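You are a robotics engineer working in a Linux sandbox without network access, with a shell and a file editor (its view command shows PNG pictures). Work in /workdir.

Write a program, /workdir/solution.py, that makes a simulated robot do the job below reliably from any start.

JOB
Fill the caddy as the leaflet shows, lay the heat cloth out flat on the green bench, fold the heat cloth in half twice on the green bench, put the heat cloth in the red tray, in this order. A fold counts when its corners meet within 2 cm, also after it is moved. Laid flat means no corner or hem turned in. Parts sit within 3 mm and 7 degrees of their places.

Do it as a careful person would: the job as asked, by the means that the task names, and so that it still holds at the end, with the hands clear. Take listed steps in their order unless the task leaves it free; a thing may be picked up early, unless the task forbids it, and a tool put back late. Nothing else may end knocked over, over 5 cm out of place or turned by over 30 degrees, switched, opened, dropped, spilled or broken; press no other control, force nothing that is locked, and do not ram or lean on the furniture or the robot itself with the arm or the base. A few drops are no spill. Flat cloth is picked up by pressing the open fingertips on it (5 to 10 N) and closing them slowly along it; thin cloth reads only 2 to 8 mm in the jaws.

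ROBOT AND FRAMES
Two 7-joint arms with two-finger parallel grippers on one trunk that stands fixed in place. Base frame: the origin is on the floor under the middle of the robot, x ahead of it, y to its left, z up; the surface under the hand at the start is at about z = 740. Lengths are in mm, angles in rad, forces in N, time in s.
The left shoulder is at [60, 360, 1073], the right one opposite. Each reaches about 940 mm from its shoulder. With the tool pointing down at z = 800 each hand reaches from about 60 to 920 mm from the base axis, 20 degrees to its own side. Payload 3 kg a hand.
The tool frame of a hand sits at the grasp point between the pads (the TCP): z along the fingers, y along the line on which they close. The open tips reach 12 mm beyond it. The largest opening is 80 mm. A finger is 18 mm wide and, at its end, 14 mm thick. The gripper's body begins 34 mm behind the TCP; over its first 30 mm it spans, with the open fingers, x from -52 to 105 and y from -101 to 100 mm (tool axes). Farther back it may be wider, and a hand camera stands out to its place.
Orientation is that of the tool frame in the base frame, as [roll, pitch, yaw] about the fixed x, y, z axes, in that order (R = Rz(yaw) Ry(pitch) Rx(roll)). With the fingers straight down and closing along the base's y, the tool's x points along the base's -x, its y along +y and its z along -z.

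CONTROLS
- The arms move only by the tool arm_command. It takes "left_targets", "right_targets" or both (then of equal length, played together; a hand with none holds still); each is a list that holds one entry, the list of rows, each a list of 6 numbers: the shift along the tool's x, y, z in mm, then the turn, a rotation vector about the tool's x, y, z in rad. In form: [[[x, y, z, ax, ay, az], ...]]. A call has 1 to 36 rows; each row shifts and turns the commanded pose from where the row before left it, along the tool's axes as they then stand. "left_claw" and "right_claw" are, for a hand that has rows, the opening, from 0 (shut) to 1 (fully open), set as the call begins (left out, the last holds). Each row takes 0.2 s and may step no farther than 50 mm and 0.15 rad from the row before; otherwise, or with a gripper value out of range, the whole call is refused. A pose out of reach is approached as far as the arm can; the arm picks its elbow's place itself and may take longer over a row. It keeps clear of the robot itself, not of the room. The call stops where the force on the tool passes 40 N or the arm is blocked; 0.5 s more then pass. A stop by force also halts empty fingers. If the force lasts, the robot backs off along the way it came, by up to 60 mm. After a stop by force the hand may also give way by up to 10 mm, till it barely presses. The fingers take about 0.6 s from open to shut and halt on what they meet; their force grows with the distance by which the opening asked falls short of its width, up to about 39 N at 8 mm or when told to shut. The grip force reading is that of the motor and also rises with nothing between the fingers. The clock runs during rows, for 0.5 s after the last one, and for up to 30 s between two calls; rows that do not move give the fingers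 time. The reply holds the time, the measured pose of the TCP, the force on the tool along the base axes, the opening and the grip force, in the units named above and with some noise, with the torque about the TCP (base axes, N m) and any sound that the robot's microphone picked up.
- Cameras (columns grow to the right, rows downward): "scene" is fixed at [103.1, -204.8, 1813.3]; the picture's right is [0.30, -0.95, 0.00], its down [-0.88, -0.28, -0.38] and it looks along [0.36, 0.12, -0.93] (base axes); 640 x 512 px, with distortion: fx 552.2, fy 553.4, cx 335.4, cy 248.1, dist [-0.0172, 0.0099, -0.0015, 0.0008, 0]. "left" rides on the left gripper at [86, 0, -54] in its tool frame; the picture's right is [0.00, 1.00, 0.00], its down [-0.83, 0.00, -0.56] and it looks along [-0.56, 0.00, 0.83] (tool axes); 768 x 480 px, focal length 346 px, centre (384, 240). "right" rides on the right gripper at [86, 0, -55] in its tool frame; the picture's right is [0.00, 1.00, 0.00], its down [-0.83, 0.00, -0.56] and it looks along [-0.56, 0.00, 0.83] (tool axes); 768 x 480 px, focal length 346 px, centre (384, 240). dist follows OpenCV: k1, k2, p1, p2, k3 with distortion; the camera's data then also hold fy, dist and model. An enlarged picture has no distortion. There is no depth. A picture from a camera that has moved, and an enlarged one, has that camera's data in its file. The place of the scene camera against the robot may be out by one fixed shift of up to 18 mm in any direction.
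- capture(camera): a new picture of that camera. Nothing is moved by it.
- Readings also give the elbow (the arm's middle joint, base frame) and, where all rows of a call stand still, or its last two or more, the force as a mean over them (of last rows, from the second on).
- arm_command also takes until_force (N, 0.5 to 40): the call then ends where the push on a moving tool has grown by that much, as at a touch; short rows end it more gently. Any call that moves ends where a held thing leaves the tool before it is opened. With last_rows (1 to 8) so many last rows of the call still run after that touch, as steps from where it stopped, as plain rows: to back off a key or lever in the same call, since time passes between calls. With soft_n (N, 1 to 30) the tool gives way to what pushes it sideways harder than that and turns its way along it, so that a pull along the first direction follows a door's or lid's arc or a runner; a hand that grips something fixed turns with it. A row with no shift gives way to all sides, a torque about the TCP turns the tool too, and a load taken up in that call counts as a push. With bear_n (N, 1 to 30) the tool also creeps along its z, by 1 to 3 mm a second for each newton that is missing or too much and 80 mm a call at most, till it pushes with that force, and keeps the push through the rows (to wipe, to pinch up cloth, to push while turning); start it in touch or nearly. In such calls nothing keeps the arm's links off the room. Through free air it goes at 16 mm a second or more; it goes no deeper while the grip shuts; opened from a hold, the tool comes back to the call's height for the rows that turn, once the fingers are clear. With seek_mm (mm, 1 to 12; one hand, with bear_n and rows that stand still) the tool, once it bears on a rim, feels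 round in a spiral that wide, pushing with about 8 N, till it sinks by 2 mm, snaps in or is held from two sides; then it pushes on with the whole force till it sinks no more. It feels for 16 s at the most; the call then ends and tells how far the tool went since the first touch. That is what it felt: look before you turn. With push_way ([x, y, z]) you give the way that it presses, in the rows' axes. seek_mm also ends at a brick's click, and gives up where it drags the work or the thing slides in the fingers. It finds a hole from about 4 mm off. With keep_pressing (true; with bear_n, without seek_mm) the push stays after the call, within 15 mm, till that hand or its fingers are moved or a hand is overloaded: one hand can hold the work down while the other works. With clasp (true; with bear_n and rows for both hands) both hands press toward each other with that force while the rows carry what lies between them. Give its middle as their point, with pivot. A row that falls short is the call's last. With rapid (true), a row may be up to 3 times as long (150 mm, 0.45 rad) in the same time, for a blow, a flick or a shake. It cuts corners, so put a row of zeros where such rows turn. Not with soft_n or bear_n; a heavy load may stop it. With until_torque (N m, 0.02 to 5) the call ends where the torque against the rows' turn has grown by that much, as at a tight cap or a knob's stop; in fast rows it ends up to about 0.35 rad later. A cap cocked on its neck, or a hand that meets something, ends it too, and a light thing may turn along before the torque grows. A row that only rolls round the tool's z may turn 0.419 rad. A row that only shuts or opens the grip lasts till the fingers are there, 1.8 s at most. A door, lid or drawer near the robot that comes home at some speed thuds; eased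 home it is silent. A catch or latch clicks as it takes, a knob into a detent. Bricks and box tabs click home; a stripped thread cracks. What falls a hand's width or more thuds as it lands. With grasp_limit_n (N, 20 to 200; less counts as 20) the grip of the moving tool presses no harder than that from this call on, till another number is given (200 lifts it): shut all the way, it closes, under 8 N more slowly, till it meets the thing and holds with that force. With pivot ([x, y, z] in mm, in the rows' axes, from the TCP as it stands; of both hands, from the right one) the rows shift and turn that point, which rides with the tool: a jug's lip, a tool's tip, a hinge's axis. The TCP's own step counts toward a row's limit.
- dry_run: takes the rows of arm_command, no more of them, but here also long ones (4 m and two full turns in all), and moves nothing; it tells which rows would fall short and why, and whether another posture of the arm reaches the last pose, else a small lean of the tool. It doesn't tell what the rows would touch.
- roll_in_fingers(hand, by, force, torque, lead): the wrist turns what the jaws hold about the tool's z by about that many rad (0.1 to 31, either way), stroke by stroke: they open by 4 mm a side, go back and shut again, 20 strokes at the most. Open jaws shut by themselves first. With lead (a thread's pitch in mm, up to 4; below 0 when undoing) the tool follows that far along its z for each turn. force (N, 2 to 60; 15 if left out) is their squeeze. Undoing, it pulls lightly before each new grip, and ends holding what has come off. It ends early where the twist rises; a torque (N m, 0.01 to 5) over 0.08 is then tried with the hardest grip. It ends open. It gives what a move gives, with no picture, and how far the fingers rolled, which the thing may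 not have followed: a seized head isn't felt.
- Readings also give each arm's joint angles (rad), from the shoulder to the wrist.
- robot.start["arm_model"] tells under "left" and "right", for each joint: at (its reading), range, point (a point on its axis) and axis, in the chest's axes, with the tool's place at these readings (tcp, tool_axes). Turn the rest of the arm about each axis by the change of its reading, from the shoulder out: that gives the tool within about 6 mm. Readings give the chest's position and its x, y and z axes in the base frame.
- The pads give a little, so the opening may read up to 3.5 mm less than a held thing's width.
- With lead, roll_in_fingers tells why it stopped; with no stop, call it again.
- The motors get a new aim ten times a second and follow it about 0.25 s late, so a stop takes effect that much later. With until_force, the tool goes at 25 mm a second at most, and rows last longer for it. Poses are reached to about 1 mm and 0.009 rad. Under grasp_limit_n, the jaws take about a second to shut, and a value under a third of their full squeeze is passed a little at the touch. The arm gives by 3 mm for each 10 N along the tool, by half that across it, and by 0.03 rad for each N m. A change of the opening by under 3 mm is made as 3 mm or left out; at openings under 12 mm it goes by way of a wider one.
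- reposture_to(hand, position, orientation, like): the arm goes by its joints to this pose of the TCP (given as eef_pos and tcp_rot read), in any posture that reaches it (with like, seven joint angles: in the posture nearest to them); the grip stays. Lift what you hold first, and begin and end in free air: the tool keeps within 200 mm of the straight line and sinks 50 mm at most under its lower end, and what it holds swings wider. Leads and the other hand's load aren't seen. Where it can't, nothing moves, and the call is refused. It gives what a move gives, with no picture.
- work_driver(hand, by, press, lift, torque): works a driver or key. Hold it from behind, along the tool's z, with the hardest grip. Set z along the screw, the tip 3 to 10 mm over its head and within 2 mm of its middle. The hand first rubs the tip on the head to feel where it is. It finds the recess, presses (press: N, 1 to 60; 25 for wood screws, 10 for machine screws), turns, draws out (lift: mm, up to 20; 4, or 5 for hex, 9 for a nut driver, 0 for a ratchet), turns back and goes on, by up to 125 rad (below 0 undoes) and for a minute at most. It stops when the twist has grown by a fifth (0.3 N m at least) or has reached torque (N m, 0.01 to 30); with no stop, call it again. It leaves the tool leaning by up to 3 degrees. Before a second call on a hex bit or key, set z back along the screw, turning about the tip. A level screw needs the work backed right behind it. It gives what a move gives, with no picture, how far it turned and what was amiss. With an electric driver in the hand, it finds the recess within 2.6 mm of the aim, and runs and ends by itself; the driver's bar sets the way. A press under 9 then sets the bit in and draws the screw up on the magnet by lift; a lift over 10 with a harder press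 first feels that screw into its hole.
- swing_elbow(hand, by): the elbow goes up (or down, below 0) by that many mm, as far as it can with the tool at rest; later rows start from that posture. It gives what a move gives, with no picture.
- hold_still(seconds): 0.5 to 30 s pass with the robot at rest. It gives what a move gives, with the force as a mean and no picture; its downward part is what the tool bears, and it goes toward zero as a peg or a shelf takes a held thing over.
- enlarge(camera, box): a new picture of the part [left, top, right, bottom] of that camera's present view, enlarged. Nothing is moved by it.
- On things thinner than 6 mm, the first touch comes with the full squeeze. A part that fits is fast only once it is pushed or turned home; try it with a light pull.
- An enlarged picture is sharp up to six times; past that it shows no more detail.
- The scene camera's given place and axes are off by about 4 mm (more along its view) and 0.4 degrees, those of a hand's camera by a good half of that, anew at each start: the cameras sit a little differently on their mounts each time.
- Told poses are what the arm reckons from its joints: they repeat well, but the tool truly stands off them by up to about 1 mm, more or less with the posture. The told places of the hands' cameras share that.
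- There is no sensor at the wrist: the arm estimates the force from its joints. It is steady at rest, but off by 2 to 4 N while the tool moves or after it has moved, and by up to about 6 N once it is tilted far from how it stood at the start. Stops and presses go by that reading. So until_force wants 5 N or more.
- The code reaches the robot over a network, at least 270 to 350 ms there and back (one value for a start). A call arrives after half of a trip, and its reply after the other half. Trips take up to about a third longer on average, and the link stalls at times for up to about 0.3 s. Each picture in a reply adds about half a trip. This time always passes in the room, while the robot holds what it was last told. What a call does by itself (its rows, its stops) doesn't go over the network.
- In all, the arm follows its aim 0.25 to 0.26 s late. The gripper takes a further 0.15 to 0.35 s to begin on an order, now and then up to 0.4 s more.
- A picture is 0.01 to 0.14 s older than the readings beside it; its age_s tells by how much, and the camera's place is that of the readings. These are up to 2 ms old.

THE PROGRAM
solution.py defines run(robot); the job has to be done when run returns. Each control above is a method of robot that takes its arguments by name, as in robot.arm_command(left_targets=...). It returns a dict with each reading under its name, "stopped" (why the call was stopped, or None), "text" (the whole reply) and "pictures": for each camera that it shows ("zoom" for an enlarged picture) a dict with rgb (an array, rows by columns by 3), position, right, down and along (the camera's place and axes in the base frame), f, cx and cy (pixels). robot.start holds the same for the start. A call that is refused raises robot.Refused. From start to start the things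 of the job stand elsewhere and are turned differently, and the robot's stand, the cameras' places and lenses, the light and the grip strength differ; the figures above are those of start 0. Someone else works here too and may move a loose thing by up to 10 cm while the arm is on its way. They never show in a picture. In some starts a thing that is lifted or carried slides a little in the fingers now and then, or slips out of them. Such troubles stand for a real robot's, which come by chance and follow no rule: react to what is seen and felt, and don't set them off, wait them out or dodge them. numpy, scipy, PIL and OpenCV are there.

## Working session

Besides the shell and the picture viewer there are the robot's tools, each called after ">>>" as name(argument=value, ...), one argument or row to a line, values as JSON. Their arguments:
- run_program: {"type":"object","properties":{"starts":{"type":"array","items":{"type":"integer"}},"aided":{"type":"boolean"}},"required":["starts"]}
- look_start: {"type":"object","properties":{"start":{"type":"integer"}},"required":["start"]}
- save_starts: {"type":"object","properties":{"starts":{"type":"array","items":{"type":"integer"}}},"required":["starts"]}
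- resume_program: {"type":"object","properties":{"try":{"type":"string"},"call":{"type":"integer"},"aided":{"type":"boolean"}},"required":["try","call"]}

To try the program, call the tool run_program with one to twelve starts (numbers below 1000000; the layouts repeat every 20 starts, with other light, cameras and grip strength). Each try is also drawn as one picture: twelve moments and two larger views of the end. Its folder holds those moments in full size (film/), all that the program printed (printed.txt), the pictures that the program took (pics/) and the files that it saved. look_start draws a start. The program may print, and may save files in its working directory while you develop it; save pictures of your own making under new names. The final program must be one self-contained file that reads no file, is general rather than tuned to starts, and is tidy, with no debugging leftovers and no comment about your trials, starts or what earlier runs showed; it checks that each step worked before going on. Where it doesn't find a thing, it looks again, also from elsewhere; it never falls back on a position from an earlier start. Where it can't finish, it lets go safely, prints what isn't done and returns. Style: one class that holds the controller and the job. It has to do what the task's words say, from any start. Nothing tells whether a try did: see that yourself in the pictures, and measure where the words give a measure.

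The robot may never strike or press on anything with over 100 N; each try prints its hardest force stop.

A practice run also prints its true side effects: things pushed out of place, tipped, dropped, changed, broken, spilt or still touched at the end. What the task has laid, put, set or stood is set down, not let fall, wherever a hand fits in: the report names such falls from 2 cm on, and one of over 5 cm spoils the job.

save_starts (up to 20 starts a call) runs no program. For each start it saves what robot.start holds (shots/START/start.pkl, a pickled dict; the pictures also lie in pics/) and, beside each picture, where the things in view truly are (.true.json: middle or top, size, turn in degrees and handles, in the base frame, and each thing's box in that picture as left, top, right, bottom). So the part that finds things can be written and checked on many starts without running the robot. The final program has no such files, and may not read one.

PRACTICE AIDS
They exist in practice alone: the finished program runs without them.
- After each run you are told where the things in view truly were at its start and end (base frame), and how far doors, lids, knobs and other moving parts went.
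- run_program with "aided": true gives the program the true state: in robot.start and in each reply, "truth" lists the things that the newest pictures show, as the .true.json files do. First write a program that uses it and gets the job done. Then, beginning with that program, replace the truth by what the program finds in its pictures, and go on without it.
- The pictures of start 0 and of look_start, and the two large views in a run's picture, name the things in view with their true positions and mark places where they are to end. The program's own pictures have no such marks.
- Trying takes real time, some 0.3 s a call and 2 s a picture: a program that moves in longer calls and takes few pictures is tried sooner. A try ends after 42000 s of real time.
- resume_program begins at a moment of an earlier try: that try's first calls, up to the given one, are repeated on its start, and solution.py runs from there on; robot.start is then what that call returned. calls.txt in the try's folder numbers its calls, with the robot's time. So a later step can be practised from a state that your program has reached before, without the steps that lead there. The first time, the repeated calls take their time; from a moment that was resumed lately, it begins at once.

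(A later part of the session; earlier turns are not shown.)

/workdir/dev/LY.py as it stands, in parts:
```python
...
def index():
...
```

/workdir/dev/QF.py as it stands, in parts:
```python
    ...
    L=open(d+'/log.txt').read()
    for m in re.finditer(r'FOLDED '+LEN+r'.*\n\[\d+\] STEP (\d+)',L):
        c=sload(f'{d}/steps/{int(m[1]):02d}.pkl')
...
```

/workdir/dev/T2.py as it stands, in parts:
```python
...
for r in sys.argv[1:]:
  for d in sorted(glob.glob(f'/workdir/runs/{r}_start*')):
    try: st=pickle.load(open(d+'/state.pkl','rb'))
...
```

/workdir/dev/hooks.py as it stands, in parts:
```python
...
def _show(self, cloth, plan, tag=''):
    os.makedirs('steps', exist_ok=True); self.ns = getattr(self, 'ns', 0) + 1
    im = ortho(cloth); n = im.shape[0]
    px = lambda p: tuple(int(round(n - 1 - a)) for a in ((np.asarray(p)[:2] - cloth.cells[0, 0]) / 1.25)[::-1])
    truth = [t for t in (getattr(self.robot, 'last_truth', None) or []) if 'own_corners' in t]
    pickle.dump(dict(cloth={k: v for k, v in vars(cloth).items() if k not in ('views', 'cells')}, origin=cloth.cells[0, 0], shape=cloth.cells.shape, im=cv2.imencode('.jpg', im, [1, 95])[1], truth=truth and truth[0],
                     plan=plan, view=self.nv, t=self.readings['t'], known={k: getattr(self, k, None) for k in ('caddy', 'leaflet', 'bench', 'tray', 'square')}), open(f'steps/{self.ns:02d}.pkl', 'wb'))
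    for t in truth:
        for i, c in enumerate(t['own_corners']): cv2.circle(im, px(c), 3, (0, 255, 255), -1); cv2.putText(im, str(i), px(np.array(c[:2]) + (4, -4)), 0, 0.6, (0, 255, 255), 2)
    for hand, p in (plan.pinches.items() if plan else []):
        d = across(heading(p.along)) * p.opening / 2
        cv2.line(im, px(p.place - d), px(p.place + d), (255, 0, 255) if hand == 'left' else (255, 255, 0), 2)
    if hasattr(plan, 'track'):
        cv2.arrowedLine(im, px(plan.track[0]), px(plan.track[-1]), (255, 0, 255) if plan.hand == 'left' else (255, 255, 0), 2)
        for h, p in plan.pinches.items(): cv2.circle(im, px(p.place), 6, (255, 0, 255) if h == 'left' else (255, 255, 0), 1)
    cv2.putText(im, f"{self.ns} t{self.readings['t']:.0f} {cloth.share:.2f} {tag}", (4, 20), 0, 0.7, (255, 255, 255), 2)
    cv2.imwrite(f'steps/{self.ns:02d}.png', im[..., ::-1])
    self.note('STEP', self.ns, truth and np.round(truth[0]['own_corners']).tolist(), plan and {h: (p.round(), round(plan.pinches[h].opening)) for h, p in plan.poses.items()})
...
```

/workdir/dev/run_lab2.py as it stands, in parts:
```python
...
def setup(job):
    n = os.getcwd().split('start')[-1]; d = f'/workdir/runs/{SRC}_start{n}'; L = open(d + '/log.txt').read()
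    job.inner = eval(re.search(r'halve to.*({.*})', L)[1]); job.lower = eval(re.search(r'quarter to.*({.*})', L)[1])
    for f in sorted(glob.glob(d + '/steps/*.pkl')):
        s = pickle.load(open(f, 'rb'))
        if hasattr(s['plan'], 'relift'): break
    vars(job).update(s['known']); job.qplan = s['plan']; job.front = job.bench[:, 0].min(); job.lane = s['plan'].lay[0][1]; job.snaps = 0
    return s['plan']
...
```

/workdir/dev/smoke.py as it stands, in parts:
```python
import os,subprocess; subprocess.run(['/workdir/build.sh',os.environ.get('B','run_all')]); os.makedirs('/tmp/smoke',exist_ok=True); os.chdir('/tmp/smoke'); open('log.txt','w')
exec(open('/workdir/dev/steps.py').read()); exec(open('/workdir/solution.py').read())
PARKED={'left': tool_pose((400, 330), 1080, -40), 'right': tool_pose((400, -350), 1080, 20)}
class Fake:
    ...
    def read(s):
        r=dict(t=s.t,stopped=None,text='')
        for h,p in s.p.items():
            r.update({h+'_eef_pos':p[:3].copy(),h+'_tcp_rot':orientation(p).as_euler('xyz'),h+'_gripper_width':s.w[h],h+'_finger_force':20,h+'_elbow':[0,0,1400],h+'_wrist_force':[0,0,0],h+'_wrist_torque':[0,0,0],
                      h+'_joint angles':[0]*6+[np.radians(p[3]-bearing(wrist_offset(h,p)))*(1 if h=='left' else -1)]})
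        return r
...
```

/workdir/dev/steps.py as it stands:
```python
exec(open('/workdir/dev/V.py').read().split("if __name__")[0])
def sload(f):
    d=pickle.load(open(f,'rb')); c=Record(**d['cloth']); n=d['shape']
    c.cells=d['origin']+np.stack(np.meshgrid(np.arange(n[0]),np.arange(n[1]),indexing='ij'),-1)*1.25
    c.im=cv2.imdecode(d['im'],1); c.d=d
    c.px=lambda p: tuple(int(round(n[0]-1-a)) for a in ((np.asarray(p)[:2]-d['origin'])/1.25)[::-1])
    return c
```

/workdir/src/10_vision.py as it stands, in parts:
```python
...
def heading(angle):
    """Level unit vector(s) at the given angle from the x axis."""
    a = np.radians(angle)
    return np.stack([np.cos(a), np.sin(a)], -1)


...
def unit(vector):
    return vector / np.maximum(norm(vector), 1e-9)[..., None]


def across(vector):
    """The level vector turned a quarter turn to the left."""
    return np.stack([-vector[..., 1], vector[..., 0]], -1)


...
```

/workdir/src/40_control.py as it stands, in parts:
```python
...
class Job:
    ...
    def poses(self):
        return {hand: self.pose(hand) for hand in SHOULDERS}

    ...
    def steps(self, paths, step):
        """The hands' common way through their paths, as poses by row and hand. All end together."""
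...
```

```bash
cd /workdir; cat > dev/W2.py <<'E'
exec(open('/workdir/dev/steps.py').read()); import re
rows=[]
for r in sys.argv[1:]:
  for d in sorted(glob.glob(f'/workdir/runs/{r}_start*')):
    L=open(d+'/log.txt').read()
    for a in L.split('halve to')[1:]:
        if 'quarter to' not in a: continue
        try:
            inner=eval(re.search(r'({[\d, ]+})',a)[1]); q=a[a.index('quarter to'):]; lower=eval(re.search(r'({[\d, ]+})',q)[1])
            n=int(re.findall(r'STEP (\d+)',a[:a.index('quarter to')])[-1]); c=sload(f'{d}/steps/{n:02d}.pkl'); plan=c.d['plan']; X=np.array(c.d['truth']['own_corners'])
            m=re.search(r'stack (?:drawn|\d+ -?45|\(\d+, \d\) -?45) \[([^]]*)\] \[([^]]*)\] \[([^]]*)\] (\d+)',q); u,v=(np.array(m[i].split(),int) for i in (1,2)); D=int(m[4])
            A={0,1,2,3}; X=X[[list(s)[0] for s in ((A-inner)&lower,inner&lower,inner-lower,A-inner-lower)]][:,:2]
        except Exception as e: continue
        along=unit(X[2]+X[3]-X[0]-X[1]); (h,p),=plan.pinches.items(); inward=heading(p.along)
        shear=((X[1]-X[0])@along,(X[2]-X[3])@along); mis=((X[0]-X[1])@inward,(X[3]-X[2])@inward)
        o=c.outline-p.place; sp=o[(o@inward>-12)&(o@inward<8)]@along; aim=-(sp.max()+sp.min())/2
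        skew=((X[0]+X[3])/2-p.place)@(across(inward)*np.sign(across(inward)@along))
        soft='soft' in q[:q.index('stack')]; fast='fast' in q[:q.index('stack')]
        rows.append((c.d['known']['bench'][:,0].min()<245,'S' if fast else 'L' if soft else 'F',D,d[-12:].replace('_start',':'),'pitch',int(plan.poses[h][4]),'tw',int(plan.twist),'shear',np.round(shear).astype(int),'mis',np.round(mis).astype(int),'aim',round(aim),'skew',round(skew),'S',u[2]-u[1]-u[3]+u[0],u,v))
for r in sorted(rows,key=lambda r:r[:3]): print('N' if r[0] else 'W',*r[1:])
E
python dev/W2.py 113 123 132 133 140 144 | tr -s ' '
```

```text
W F 5 113:189 pitch 22 tw -45 shear [-6 -6] mis [5 4] aim 0 skew -1 S 1 [-1 0 1 -1] [ 1 0 -4 -1]
W F 7 123:209 pitch 22 tw -45 shear [-8 0] mis [3 0] aim 0 skew -1 S 0 [-3 0 -2 -5] [1 0 2 4]
W F 8 123:208 pitch 22 tw -45 shear [-9 0] mis [2 3] aim 0 skew -1 S 7 [3 0 6 2] [-4 0 -5 -6]
W F 10 123:205 pitch 22 tw -45 shear [-4 -2] mis [ 6 17] aim 0 skew 0 S -3 [-4 0 -1 -2] [5 0 6 8]
W F 11 113:192 pitch 22 tw -45 shear [-2 -2] mis [3 3] aim -1 skew 3 S 0 [ -7 0 -4 -11] [-1 0 1 2]
W F 11 113:194 pitch 22 tw -45 shear [-3 -3] mis [6 3] aim 1 skew -2 S 8 [5 0 5 2] [ 1 0 -4 -1]
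W F 12 113:191 pitch -11 tw 45 shear [-5 -1] mis [5 4] aim 0 skew -1 S 8 [ 1 0 1 -6] [5 0 5 8]
W F 28 123:204 pitch -22 tw 45 shear [-11 -4] mis [3 2] aim 0 skew 2 S 29 [ 8 0 13 -8] [-3 0 -6 13]
W F 36 123:204 pitch -22 tw 45 shear [5 7] mis [ 5 10] aim 0 skew -4 S 23 [ 4 0 -6 -25] [-9 0 4 12]
W F 38 123:201 pitch -22 tw 45 shear [-4 -1] mis [8 4] aim 0 skew 4 S 32 [ 4 0 17 -11] [ -1 0 -11 15]
W L 5 132:226 pitch 22 tw -45 shear [-8 -7] mis [7 1] aim 0 skew 2 S 2 [-1 0 -1 -4] [2 0 4 4]
W L 6 133:257 pitch 22 tw -45 shear [1 0] mis [4 1] aim 1 skew -1 S 2 [ 0 0 0 -2] [4 0 1 2]
W L 8 132:221 pitch -22 tw 45 shear [-2 -2] mis [7 8] aim -1 skew 6 S 6 [ 3 0 2 -1] [1 0 4 7]
W L 10 132:226 pitch 22 tw -45 shear [-3 -2] mis [3 7] aim 0 skew 0 S 4 [-2 0 -1 -7] [ 1 0 -1 6]
W L 10 133:242 pitch 22 tw -45 shear [-2 -1] mis [1 2] aim 1 skew -3 S 4 [ 2 0 1 -1] [ 1 0 -1 3]
W L 14 140:256 pitch 22 tw -45 shear [-6 -4] mis [4 4] aim -1 skew 3 S 9 [ 1 0 -3 -11] [0 0 3 7]
W L 15 133:258 pitch 22 tw -45 shear [-10 -5] mis [3 3] aim 0 skew 3 S 4 [ -6 0 -1 -11] [ 6 0 -2 4]
W L 27 133:259 pitch 22 tw -45 shear [1 2] mis [-1 -6] aim 0 skew -3 S 13 [ 5 0 -3 -11] [-18 0 -3 -6]
W L 38 133:244 pitch -22 tw 45 shear [ 7 -26] mis [ 4 31] aim 0 skew -3 S 9 [ -2 0 -13 -24] [ 6 0 3 13]
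W L 318 133:252 pitch 22 tw -45 shear [-9 -9] mis [21 9] aim 1 skew -5 S 23 [ 16 0 293 286] [ 11 0 -122 -135]
N F 15 123:213 pitch -11 tw 45 shear [ 2 -1] mis [-2 5] aim 0 skew 0 S 2 [2 0 8 8] [ -1 0 -11 -5]
N F 23 113:187 pitch -22 tw 45 shear [ 6 15] mis [ 2 -5] aim 1 skew -8 S 18 [ 1 0 6 -11] [-9 0 -1 -4]
N F 24 123:213 pitch -11 tw 45 shear [ 8 12] mis [4 1] aim 0 skew -3 S 14 [ -2 0 4 -12] [-8 0 5 2]
N F 25 123:203 pitch 22 tw -45 shear [ -6 -23] mis [ 0 25] aim -1 skew 4 S -8 [-4 0 -5 -1] [ 4 0 -19 4]
N F 25 144:270 pitch -22 tw 45 shear [1 3] mis [5 4] aim 1 skew -5 S -13 [-14 0 7 6] [ 8 0 -4 -2]
N F 27 113:195 pitch 22 tw -45 shear [-2 -2] mis [8 3] aim 1 skew 5 S 20 [ 2 0 7 -11] [ 2 0 -1 16]
N F 27 144:275 pitch -11 tw 45 shear [3 1] mis [ 6 11] aim 0 skew 1 S 19 [ 4 0 -1 -16] [ 3 0 13 21]
N F 28 123:207 pitch -22 tw 45 shear [1 0] mis [8 4] aim 0 skew -2 S 21 [ 13 0 -2 -10] [-11 0 2 4]
N F 29 123:215 pitch 22 tw -45 shear [-3 -1] mis [5 6] aim 0 skew 5 S 28 [27 0 11 10] [-10 0 6 7]
N F 32 113:190 pitch -22 tw 45 shear [1 0] mis [3 2] aim -1 skew -2 S -27 [-24 0 1 4] [11 0 -4 -4]
N F 34 113:200 pitch -22 tw 45 shear [17 0] mis [20 8] aim 1 skew -5 S -2 [-26 0 3 -21] [11 0 -7 10]
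N F 34 144:273 pitch -11 tw 45 shear [8 8] mis [3 3] aim 1 skew -3 S -5 [-11 0 22 16] [ 1 0 -5 -9]
N L 12 140:275 pitch -11 tw 45 shear [-2 -5] mis [ 6 11] aim 0 skew 2 S 6 [ 0 0 5 -1] [ 4 0 -5 4]
N L 14 132:235 pitch 22 tw -45 shear [5 6] mis [7 7] aim 0 skew -2 S 10 [ 1 0 11 2] [-1 0 -9 -4]
N L 14 140:260 pitch -11 tw 45 shear [-3 1] mis [1 6] aim 1 skew 1 S 2 [ 0 0 -3 -5] [0 0 1 3]
N L 15 133:240 pitch -11 tw 45 shear [1 2] mis [4 2] aim 1 skew -2 S -2 [-7 0 4 -1] [ 4 0 -6 -6]
N L 17 140:263 pitch -22 tw 45 shear [4 3] mis [2 3] aim 1 skew -5 S 18 [ 7 0 7 -4] [-14 0 -8 -4]
N L 17 140:267 pitch -11 tw 45 shear [6 7] mis [3 4] aim 0 skew -7 S 9 [-5 0 6 -8] [ 4 0 -7 -4]
N L 19 133:240 pitch -11 tw 45 shear [ 0 -2] mis [4 1] aim 0 skew 0 S 2 [-1 0 6 3] [ 4 0 -3 -1]
N L 22 140:250 pitch -22 tw 45 shear [ -4 -17] mis [ 4 19] aim 2 skew -4 S -7 [ -2 0 -21 -16] [ 1 0 1 13]
N L 23 132:230 pitch -22 tw 45 shear [0 0] mis [9 5] aim 1 skew -3 S -8 [-16 0 1 -7] [14 0 -2 3]
N L 25 140:273 pitch -11 tw 45 shear [6 7] mis [8 5] aim 0 skew 0 S 1 [-5 0 17 11] [ 2 0 -11 -12]
N L 44 133:243 pitch 22 tw -45 shear [4 3] mis [2 2] aim 0 skew 0 S -26 [-33 0 7 0] [15 0 -1 0]
N L 46 133:247 pitch -22 tw 45 shear [ 1 10] mis [3 5] aim 1 skew -1 S -10 [-33 0 7 -16] [20 0 -3 7]
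N L 108 140:295 pitch -11 tw 45 shear [-2 -5] mis [ 9 14] aim 0 skew -1 S -47 [ 17 0 38 102] [40 0 3 35]
N L 130 140:283 pitch -22 tw 45 shear [2 2] mis [2 5] aim 1 skew -3 S -6 [-25 0 -8 -27] [-121 0 2 9]
N L 219 132:233 pitch -22 tw 45 shear [3 5] mis [5 2] aim -1 skew 2 S -1 [ -2 0 -61 -62] [ 6 0 211 202]
N S 10 144:250 pitch -22 tw 45 shear [4 2] mis [ 3 -1] aim 1 skew -4 S 9 [ 7 0 1 -1] [-2 0 2 2]
N S 12 144:253 pitch -11 tw 45 shear [3 6] mis [3 2] aim -1 skew 1 S 11 [ 4 0 11 4] [-7 0 -4 -7]
N S 27 144:255 pitch -11 tw 45 shear [-1 -3] mis [ 9 18] aim -1 skew 1 S 10 [-3 0 6 -7] [11 0 -6 16]
N S 30 144:243 pitch -22 tw 45 shear [ 1 -9] mis [3 6] aim 1 skew -1 S 12 [ -4 0 1 -15] [ 7 0 -6 20]
N S 33 144:247 pitch -11 tw 45 shear [1 8] mis [ 7 -3] aim 0 skew -2 S 31 [32 0 14 15] [-7 0 2 -4]
N S 43 144:240 pitch -11 tw 45 shear [4 4] mis [5 9] aim -1 skew -3 S -17 [-30 0 13 0] [ 1 0 -5 -2]
```

```bash
cd /workdir && ls && wc -l src/*.py && cat build.sh && cat src/70_fold.py
```

```text
__pycache__
bak
build.sh
data
dev
pics
runs
shots
solution.py
src
start0
v
   501 src/10_vision.py
   166 src/20_hand.py
   234 src/30_cloth_vision.py
   383 src/35_cloth_plans.py
   182 src/40_control.py
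   327 src/50_caddy.py
   288 src/60_cloth.py
   244 src/70_fold.py
  2325 total
#!/bin/bash
# build.sh [dev-run-file]
cd /workdir
if [ -n "$1" ]; then cat src/*.py dev/hooks.py dev/$1.py > solution.py
else cat src/*.py src/final/run.py | grep -vE '^\s*(self\.(note|show|stack|report)\(|save_state\(|cloth\.views = )' | sed 's/for attempt in range/for _ in range/' > solution.py; fi
python -m py_compile solution.py && wc -l solution.py

    # ------------------------------------------------------------ folding the cloth

    def lead(self, paths, step, rest):
        """Lead the held cloth along paths. False if it was lost or the way was barred.

        A light grip may be reported as lost while the cloth is still between the fingers; then the move goes on.
        """
        for _ in range(20):
            rows = self.steps(paths, step)
            if not all(map(self.has_cloth, paths)):
                break
            if self.move(paths, step=step, rest=rest):
                return True
            stop = re.search(r'row (\d+).*left the tool', self.readings['stopped'] or '')
            if not stop:
                break
            paths = dict(zip(paths, rows[min(int(stop[1]), len(rows) - 1):].swapaxes(0, 1)))
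        return False

    def lay_folded(self, paths, legs):
        """Lead the held cloth along paths, in legs of (poses, step, rest). False if it was lost or the way was barred."""
        first = 0
        for count, step, rest in legs:
            if not self.lead({hand: path[first:first + count] for hand, path in paths.items()}, step, rest):
                self.put_cloth_down()
                return False
            first += count
        return True

    def halve(self, cloth):
        """Make the first fold: lift the cloth by its middle line and lay the hanging halves down together.

        Gives the pose at which it was laid, which points at the crease. None if it failed.
        """
        hands = list(SHOULDERS)
        plan = self.approach(halving_plans(find_middles(cloth)[0], self.free_room, self.obstacles()))
        self.show(cloth, plan, 'HALVE')
        if plan is None:
            self.relay(cloth, find_holds(cloth))
            return None
        self.note('halve to', plan.place, self.mark('inner', plan.below))
        if len(self.pinch(plan.poses, dict.fromkeys(hands, 4))) < 2:
            self.undo_pinch(plan.poses, 45)
            self.rise(hands)
            self.move(plan.back)
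            return None
        if not self.lay_folded(plan.paths, ((1, 15, 0), (2, 25, 4), (2, 35, 0), (2, 18, 0))):
            return None
        self.grip(hands, 30, rows=2)
        self.move({hand: path[7] for hand, path in plan.paths.items()}, step=5)
        self.grip(hands, 0, rows=2)
        self.move({hand: path[8:] for hand, path in plan.paths.items()}, step=3)
        self.note('ironed', self.truth(), [self.width(h) for h in hands])
        self.release(hands, 14)
        return plan.place

    def quarter(self, cloth, crease):
        """Make the second fold, with one hand at the first crease, where a pinch takes both layers.

        The grip is light, so that the layers can settle on each other.
        It ends beside the tray's own place and points at it. Gives the plan, or None if it failed.
        """
        hands, front, (middle, inward) = ['right'], self.bench[:, 0].min(), side_toward(cloth, crease)
        narrow = front - STAND < 100
        tracks = drawing_tracks(front, narrow, self.tray_home, self.room_at)
        plan = self.approach(islice(quartering_plans(middle, inward, tracks, narrow, self.obstacles()), 60))
        self.show(cloth, plan, 'QUARTER')
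        if plan is None:
            return None
        self.note('quarter to', plan.place, plan.poses['right'], plan.lay[0], self.mark('lower', plan.poses['right'][3] - plan.lay[0][3], plan))
        for nearer, force in ((0, 7), (4, 9), (7, 7)):
            poses = {'right': plan.poses['right'] - np.r_[inward * nearer, 0, 0, 0, 0]}
            if self.pinch(poses, {'right': 10}, force) and 2.8 < self.width('right') < 6.5:
                break
            self.undo_pinch(poses, 42)
        else:
            self.rise(hands)
            return None
        slant = 160 if narrow and plan.twist > 0 else 0
        if not (self.draw_over_edge(plan, slant) and self.lay_folded({'right': plan.bend}, [(5, 4, 3)])):
            return None
        self.release(hands, 18)
        self.note('quartered', self.truth())
        return plan

    def hang_loosely(self, lift):
        """Lift the cloth in a light grip, so that its layers settle on each other, then hold it fast again."""
        for opening, rows in ((12, 2), (None, 4), (4.4, 4), (None, 5)):
            self.grip(['right'], opening, rows=rows)
        self.note('soft', self.width('right'), self.readings['right_finger_force'])
        lifted = self.lay_folded({'right': lift}, [(2, 16, 5)])
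        self.note('hung', self.width('right'), self.readings['right_finger_force'])
        if lifted:
            self.grip(['right'], 0, rows=3)
        self.note('fast', self.width('right'), self.readings['right_finger_force'])
        return lifted

    def draw_over_edge(self, plan, slant):
        """Lift the held cloth and draw it over the bench's edge; a second time if its corners do not meet.

        False if it was lost or the way was barred.
        """
        legs = ((1, 25, 6), (4, 10, 0), (7, 14, 2), (4, 16, 0), (8, 14, 0))
        way = -heading(plan.place[2])
        for lift, loose in zip((plan.lift, plan.relift, plan.relift), self.variant()):
            lifted = self.hang_loosely(lift) if loose else self.lay_folded({'right': lift}, [(2, 16, 0)])
            if not (lifted and self.lay_folded({'right': slanted(plan.lay, slant)}, legs)):
                return False
            self.stack((slant, loose))
            ragged = self.see_corner(plan.place[:2] + way * 125, way, 'left')
            self.park('left')
            if self.enough(ragged):
                break
        return True

    def see_corner(self, place, way, hand):
        """How ragged a loose corner of the folded cloth is, from straight above."""
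        view = self.look_from(place, 1230, 34, LOOKING[hand], at(place, BENCH), 105, hand)
        for thing in self.things():
            hide(view, thing)
        self.note('ragged', self.nv, place.round(), round(bearing(way)), raggedness(view, place, way))
        return raggedness(view, place, way)

    def see_folded(self, place, layers, most, stroke=True):
        """The cloth that lies at a pose in so many layers, or None if a loose corner is more ragged than the most.

        Loose corners that stand up are first stroked down.
        """
        cloth = self.see_cloth(place[:2])
        self.report(cloth, 2 * CLOTH / layers, place[2])
        if not is_oblong(cloth, 2 * CLOTH / layers):
            return None
        corners = loose_corners(cloth, place[2])
        curls = [(tip, way) for tip, way in corners if stroke and height_near(cloth, tip - way * 14, 14, 85) > 9]
        for tip, way in curls:
            self.rub(cloth, stroking(Record(place=tip - way * 8, way=way, lack=12)) + (0, 0, layers - 1), way)
        if curls:
            return self.see_folded(place, layers, most, False)
        return cloth if all(self.see_corner(tip, way, self.viewer(place[:2])) < most for tip, way in corners) else None

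    def stow(self, cloth, angle, twist):
        """Take the folded cloth by the fin at its closed corner, and draw it over the rim into the tray.

        First the tray is brought back, as far as it leaves room for the fingers.
        Gives the pose at which the cloth should then lie, which points at the closed corner.
        """
        corners = fit_quadrangle(cloth.outline)
        corner, outward = corners[(corners @ heading(angle)).argmax()], -side_toward(cloth, angle + twist)[1]
        angle = bearing(outward) - twist
        foot = corner - heading(angle - twist) * 19 - outward * 14
        self.note('fin', foot, 'corner', corner, 'angle', angle)
        self.slide_tray(np.clip(self.tray_home[1] + 128 - min(corner[1], foot[1] + 46 * outward[1]), 0, 52))
        plan = self.approach(stowing_plans(foot, outward, angle, self.tray))
        self.show(cloth, plan, 'STOW')
        if plan is None:
            return np.append(cloth.centre, angle)
        pose, path = plan.poses['right'], plan.paths['right']
        if self.move({'right': pose + (0, 0, 25, 0, 0, 0)}, step=20) and self.move({'right': pose}, step=5, rest=2):
            for opening, back in ((24, 5), (13, 10)):
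                self.move({'right': pose - np.r_[outward * back, 0, 0, 0, 0]}, step=3, opening=opening, rest=1)
            self.move({'right': plan.grip}, step=3, rest=1)
            self.shut(['right'])
            self.note('fin held', self.width('right'), self.truth())
        if self.has_cloth('right') and self.width('right') > 2.8:
            if self.move({'right': path[:-1]}, step=16) and self.has_cloth('right'):
                self.move({'right': path[-1]}, step=6, rest=1)
        self.note('drawn', self.width('right'), self.truth(), path[-1])
        end = self.pose('right')
        angle += end[3] - plan.grip[3]
        self.release(['right'], 18)
        return np.append(end[:2] - heading(angle) * 95, angle)

    def slide_tray(self, aside):
        """Push the tray with the open fingers, till it stands so far to the right of its own place.

        They push its left wall, or, for a short way back, its right one from outside.
        """
        for _ in range(3):
            shift = turned(self.tray_home[:2] - (0, aside) - self.tray[:2], -self.tray[2])[1]
            if abs(shift) < 9:
                return
            way, wall = np.sign(shift), -113 if shift > 0 and self.tray[1] > self.tray_home[1] - 65 else 113
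            start, end, clear = (tool_pose(placed((0, wall - 11 * way + y), self.tray), BENCH + 26, self.tray[2] + 90)
                                 for y in (-14 * way, shift, shift - 8 * way))
            self.park('left')
            self.reach('right', raised(start, 830), 950, 70)
            if self.move({'right': start}, step=5, until_force=10):
                self.move({'right': [end, clear]}, step=8)
            self.rise(['right'])
            self.see_tray()
            self.note('tray', self.tray, self.tray_home, aside)

    def make_room(self):
        """Slide the tray aside for a while, and choose where to spread the cloth."""
        self.slide_tray(90)
        self.square = work_square(self.free_room, self.obstacles())
        self.note('square', self.square, self.tray)

    def fold_and_stow(self, cloth):
        """Fold the flat cloth twice and put it in the tray. False as soon as a step has gone wrong."""
        place = self.halve(cloth)
        if place is None:
            return False
        cloth = self.see_folded(place, 2, 26, stroke=False)
        plan = cloth and self.quarter(cloth, place[2])
        if plan:
            place = plan.place
            for moves in range(3):
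                cloth = self.see_folded(place, 4, 24 if moves else 22, stroke=not moves)
                if cloth is None:
                    break
                if np.abs(turned(cloth.outline - self.tray[:2], -self.tray[2])).max() < 118:
                    return True
                if moves < 2:
                    place = self.stow(cloth, place[2], plan.twist)
        self.unfold(place, 20 if plan else 50)
        return False

    def tidy_cloth(self):
        """Spread the cloth, fold it twice and put it in the tray. After a mishap, spread it anew."""
        self.see_tray()
        for hand in SHOULDERS:
            self.align_camera(hand)
        self.see_tray()
        self.tray_home = self.tray
        self.make_room()
        for attempt in range(8):
            self.note('ATTEMPT', attempt)
            cloth = self.spread_cloth()
            save_state(self)
            if self.fold_and_stow(cloth):
                return
        raise Unfinished('the cloth is not folded and in the tray')

    def clear_hands(self):
        """Set down whatever is still held, bring the tray back to its place, and take the hands away."""
        if self.square is not None:
            self.put_cloth_down()
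            self.slide_tray(0)
        elif self.held and self.holds(self.held):
            self.set_down(self.held, self.pose('left')[4])
        for hand in SHOULDERS:
            self.park(hand)
```

```bash
cd /workdir && cat dev/run_var.py dev/run_all.py dev/hooks.py; cat src/final/run.py 2>/dev/null || cat final/run.py
```

```text
N = int(os.getcwd().split('start')[-1]) if 'start' in os.getcwd() else 0
def _variant(self):
    self.nvar = getattr(self, 'nvar', 0) + 1
    return [(0, 1, 0), (1, 0, 1)][(N // 20 + self.nvar) % 2]
Job.variant = _variant
Job.enough = lambda self, ragged: ragged < 14 and getattr(self, 'D2', 0) < 15
LIMIT = 1150
_see = Job.see_cloth
def _limited(self, place):
    if self.readings['t'] > LIMIT + getattr(self, 'grace', 0): raise Unfinished('dev time limit')
    return _see(self, place)
Job.see_cloth = _limited
_fs = Job.fold_and_stow
def _graced(self, cloth):
    self.grace = 900; r = _fs(self, cloth); self.grace = 0; return r
Job.fold_and_stow = _graced
def body(job):
    try:
        job.fill_caddy(); save_state(job); job.note('CADDY DONE')
        job.tidy_cloth(); job.note('ALL DONE')
    finally: job.clear_hands()
def run(robot): guarded(Job(Spy(robot)), body)

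N = int(os.getcwd().split('start')[-1]) if 'start' in os.getcwd() else 0
def _slants(self, narrow):
    self.draws = 0; S = [110, 60, 160, 110, 60, 160, 110, 60, 160] if narrow else [0, 60, 110, 0, 60, 110, 0, 60, 110]
    return S[N % 3:][:7]
Job.slants = _slants
Job.enough = lambda self, ragged: self.draws >= 4 and getattr(self, 'D2', 0) < 17
LIMIT = 1500
_see = Job.see_cloth
def _limited(self, place):
    if self.readings['t'] > LIMIT + getattr(self, 'grace', 0): raise Unfinished('dev time limit')
    return _see(self, place)
Job.see_cloth = _limited
_fs = Job.fold_and_stow
def _graced(self, cloth):
    self.grace = 500; r = _fs(self, cloth); self.grace = 0; return r
Job.fold_and_stow = _graced
def body(job):
    try:
        job.fill_caddy(); save_state(job); job.note('CADDY DONE')
        job.tidy_cloth(); job.note('ALL DONE')
    finally: job.clear_hands()
def run(robot): guarded(Job(Spy(robot)), body)


# ---- dev hooks (not in the final file)
import os, pickle, time, traceback
np.set_printoptions(precision=2, suppress=True, linewidth=200)
def _note(self, *a):
    with open('log.txt', 'a') as f: f.write(f"[{self.readings['t']:.0f}] " + ' '.join(str(np.round(x, 2) if isinstance(x, (float, np.floating)) else x) for x in a).replace('array', '').replace('np.float64', '') + '\n')
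Job.note = _note
def _trace(name, show=lambda s, r, a: ''):
    f = getattr(Job, name)
    def g(self, *a, **k):
        r = f(self, *a, **k); t = show(self, r, a)
        if t is not None: self.note(name, t)
        return r
    setattr(Job, name, g)
def _odd(s, r, a):
    extra = [l for l in s.readings['text'].split('\n') if not l.startswith(('t:', 'left_', 'right_', 'stops so far', 'chest', 'left joints', 'right joints'))]
    if r is False and 'as much as was asked' not in str(extra): return (extra, [(h, s.pose(h).round(), np.atleast_2d(a[0][h])[-1].round()) for h in a[0]])
_trace('move', _odd)
_trace('can_follow', lambda s, r, a: None if r else 'no')
_trace('reset_posture')
_look = Job.look
def _keep(self, hand, *a, **k):
    v = _look(self, hand, *a, **k); self.nv = getattr(self, 'nv', 0) + 1
    os.makedirs('views', exist_ok=True)
    pickle.dump(dict(png=cv2.imencode('.png', v.rgb.astype(np.uint8))[1], hand=hand, told=v.told, focal=v.focal, centre=v.centre, cast=v.cast, err=self.cameras[hand].error,
                     pose=self.pose(hand), poses={h: self.pose(h) for h in SHOULDERS}, width=self.width(hand), t=self.readings['t'], truth=getattr(self.robot, 'last_truth', None),
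                     known={k: getattr(self, k, None) for k in ('caddy', 'leaflet', 'bench', 'tray')}), open(f'views/{self.nv:03d}.pkl', 'wb'))
    return v
Job.look = _keep
class Spy:
    def __init__(s, robot): s.r = robot; s.last_truth = None; s.Refused = robot.Refused; s.start = robot.start
    def __getattr__(s, n):
        f = getattr(s.r, n)
        def g(**k):
            r = f(**k)
            if n in ('capture', 'enlarge') and r.get('truth') is not None: s.last_truth = r['truth']
            return r
        return g
def ortho(cloth):
    pts = at(cloth.cells, BENCH + np.where(cloth.mask, cv2.GaussianBlur(cloth.heights, (0, 0), 2), 1.5))
    v = cloth.views[-1]; im = sample(v, v.rgb, pts); free = sample(v, v.free, pts) > 0.99
    for v in cloth.views[:-1]:
        im[~free] = sample(v, v.rgb, pts)[~free]; free |= sample(v, v.free, pts) > 0.99
    im = im * 170 / np.percentile(im[cloth.mask].max(-1), 80)
    return np.ascontiguousarray(np.clip(im, 0, 255).astype(np.uint8)[::-1, ::-1])
def _show(self, cloth, plan, tag=''):
    os.makedirs('steps', exist_ok=True); self.ns = getattr(self, 'ns', 0) + 1
    im = ortho(cloth); n = im.shape[0]
    px = lambda p: tuple(int(round(n - 1 - a)) for a in ((np.asarray(p)[:2] - cloth.cells[0, 0]) / 1.25)[::-1])
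    truth = [t for t in (getattr(self.robot, 'last_truth', None) or []) if 'own_corners' in t]
    pickle.dump(dict(cloth={k: v for k, v in vars(cloth).items() if k not in ('views', 'cells')}, origin=cloth.cells[0, 0], shape=cloth.cells.shape, im=cv2.imencode('.jpg', im, [1, 95])[1], truth=truth and truth[0],
                     plan=plan, view=self.nv, t=self.readings['t'], known={k: getattr(self, k, None) for k in ('caddy', 'leaflet', 'bench', 'tray', 'square')}), open(f'steps/{self.ns:02d}.pkl', 'wb'))
    for t in truth:
        for i, c in enumerate(t['own_corners']): cv2.circle(im, px(c), 3, (0, 255, 255), -1); cv2.putText(im, str(i), px(np.array(c[:2]) + (4, -4)), 0, 0.6, (0, 255, 255), 2)
    for hand, p in (plan.pinches.items() if plan else []):
        d = across(heading(p.along)) * p.opening / 2
        cv2.line(im, px(p.place - d), px(p.place + d), (255, 0, 255) if hand == 'left' else (255, 255, 0), 2)
    if hasattr(plan, 'track'):
        cv2.arrowedLine(im, px(plan.track[0]), px(plan.track[-1]), (255, 0, 255) if plan.hand == 'left' else (255, 255, 0), 2)
        for h, p in plan.pinches.items(): cv2.circle(im, px(p.place), 6, (255, 0, 255) if h == 'left' else (255, 255, 0), 1)
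    cv2.putText(im, f"{self.ns} t{self.readings['t']:.0f} {cloth.share:.2f} {tag}", (4, 20), 0, 0.7, (255, 255, 255), 2)
    cv2.imwrite(f'steps/{self.ns:02d}.png', im[..., ::-1])
    self.note('STEP', self.ns, truth and np.round(truth[0]['own_corners']).tolist(), plan and {h: (p.round(), round(plan.pinches[h].opening)) for h, p in plan.poses.items()})
Job.show = _show
def save_state(job): pickle.dump({k: v for k, v in vars(job).items() if k not in ('robot', 'readings')}, open('state.pkl', 'wb'))
def restore(robot, src):
    job = Job(Spy(robot)); n = os.getcwd().split('start')[-1]
    vars(job).update(pickle.load(open(f'/workdir/runs/{src}_start{n}/state.pkl', 'rb'))); job.nv = job.ns = 0; job.parking['right'][1] = max(job.tray[1] - 60, -480)
    return job
def guarded(job, f):
    try: f(job)
    except Unfinished as e: job.note('UNFINISHED', e)
    except Exception: job.note(traceback.format_exc()); print('CRASH')
    job.note('end')
def corners_now(job):
    job.robot.capture(camera='left')
    t = [t for t in job.robot.last_truth if 'own_corners' in t]
    return np.array(t[0]['own_corners']) if t else None
_trace('grip', lambda s, r, a: (s.readings['stopped'], [(h, s.pose(h)[:3], s.force(h), s.width(h)) for h in a[0]]) if s.readings['stopped'] else None)
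def _truth(self):
    t = [t for t in (self.robot.capture(camera='scene').get('truth') or []) if 'own_corners' in t] if self.robot.start.get('truth') else []
    if not t: return None
    c = np.array(t[0]['own_corners']); d = sorted(round(float(norm(a - b))) for a, b in combinations(c, 2))
    if d[-1] < 120 or d[1] < 60: return (c - c[0] * (1, 1, 0) - (0, 0, 741)).astype(int).tolist() if d[-1] < 120 else '', d[-1:] if d[-1] < 120 else d[:2]
    return c.astype(int).tolist(), d
Job.truth = _truth
def _c4(self):
    t = [t for t in (self.robot.capture(camera='scene').get('truth') or []) if 'own_corners' in t] if self.robot.start.get('truth') else []
    return np.array(t[0]['own_corners']) if t else None
def _mark(self, name, direction, plan=None):
    X = _c4(self); self.qplan = plan; self.draws = 0
    if X is not None: setattr(self, name, set(np.argsort(X[:, :2] @ heading(direction))[2:].tolist())); return getattr(self, name)
Job.mark = _mark
def _stack(self, aside):
    plan = self.qplan; X = _c4(self); self.draws = getattr(self, 'draws', 0) + 1
    if X is None: return
    I, B, A = self.inner, self.lower, {0, 1, 2, 3}
    try: order = [list(s)[0] for s in ((A - I) & B, I & B, I - B, A - I - B)]
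    except IndexError: order = [0, 1, 2, 3]
    h, = plan.poses; X = X[order]; self.D = max(norm(a - b) for a, b in combinations(X, 2)); z = X[:, 2] - 741; X = X - X[1]
    a, tw = plan.place[2], plan.twist; self.D2 = max(norm((a - b)[:2]) for a, b in combinations(X, 2))
    self.note('stack', aside, round(tw), (-X[:, :2] @ heading(a + tw)).round().astype(int), (-X[:, :2] @ heading(a - tw)).round().astype(int), z.astype(int), round(self.D), round(self.D2), self.width(h))
Job.stack = _stack
def _elbow(s, r, a):
    low = [(h, np.round(s.readings[h + '_elbow']), s.pose(h).round()) for h in a[0] if s.readings.get(h + '_elbow', [0, 0, 1e4])[2] < 1150]
    if low and s.readings['t'] > getattr(s, 'te', 0): s.te = s.readings['t'] + 30; return 'ELBOW', low
_trace('move', _elbow)
def _report(self, cloth, length, crease):
    corners, tips, _ = find_corners(cloth); sides = np.sort(side_lengths(corners))
    self.note('FOLDED', length, is_oblong(cloth, length), sides.round(), [height_near(cloth, t - w * 14, 14, 85) for t, w in loose_corners(cloth, crease)], self.truth()); self.show(cloth, None, f'{sides.round()}')
Job.report = _report

    def work(self):
        """Do the steps of the job in their order. If one fails, say what is left undone."""
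        steps = {'fill the caddy': self.fill_caddy, 'lay out, fold and put away the cloth': self.tidy_cloth}
        try:
            for name, step in list(steps.items()):
                step()
                del steps[name]
        except (Unfinished, self.robot.Refused) as trouble:
            print(f'Not done: {"; ".join(steps)} ({trouble}).')
        finally:
            try:
                self.clear_hands()
            except (Unfinished, self.robot.Refused) as trouble:
                print(f'Not done: clear the hands ({trouble}).')


def run(robot):
    Job(robot).work()
```

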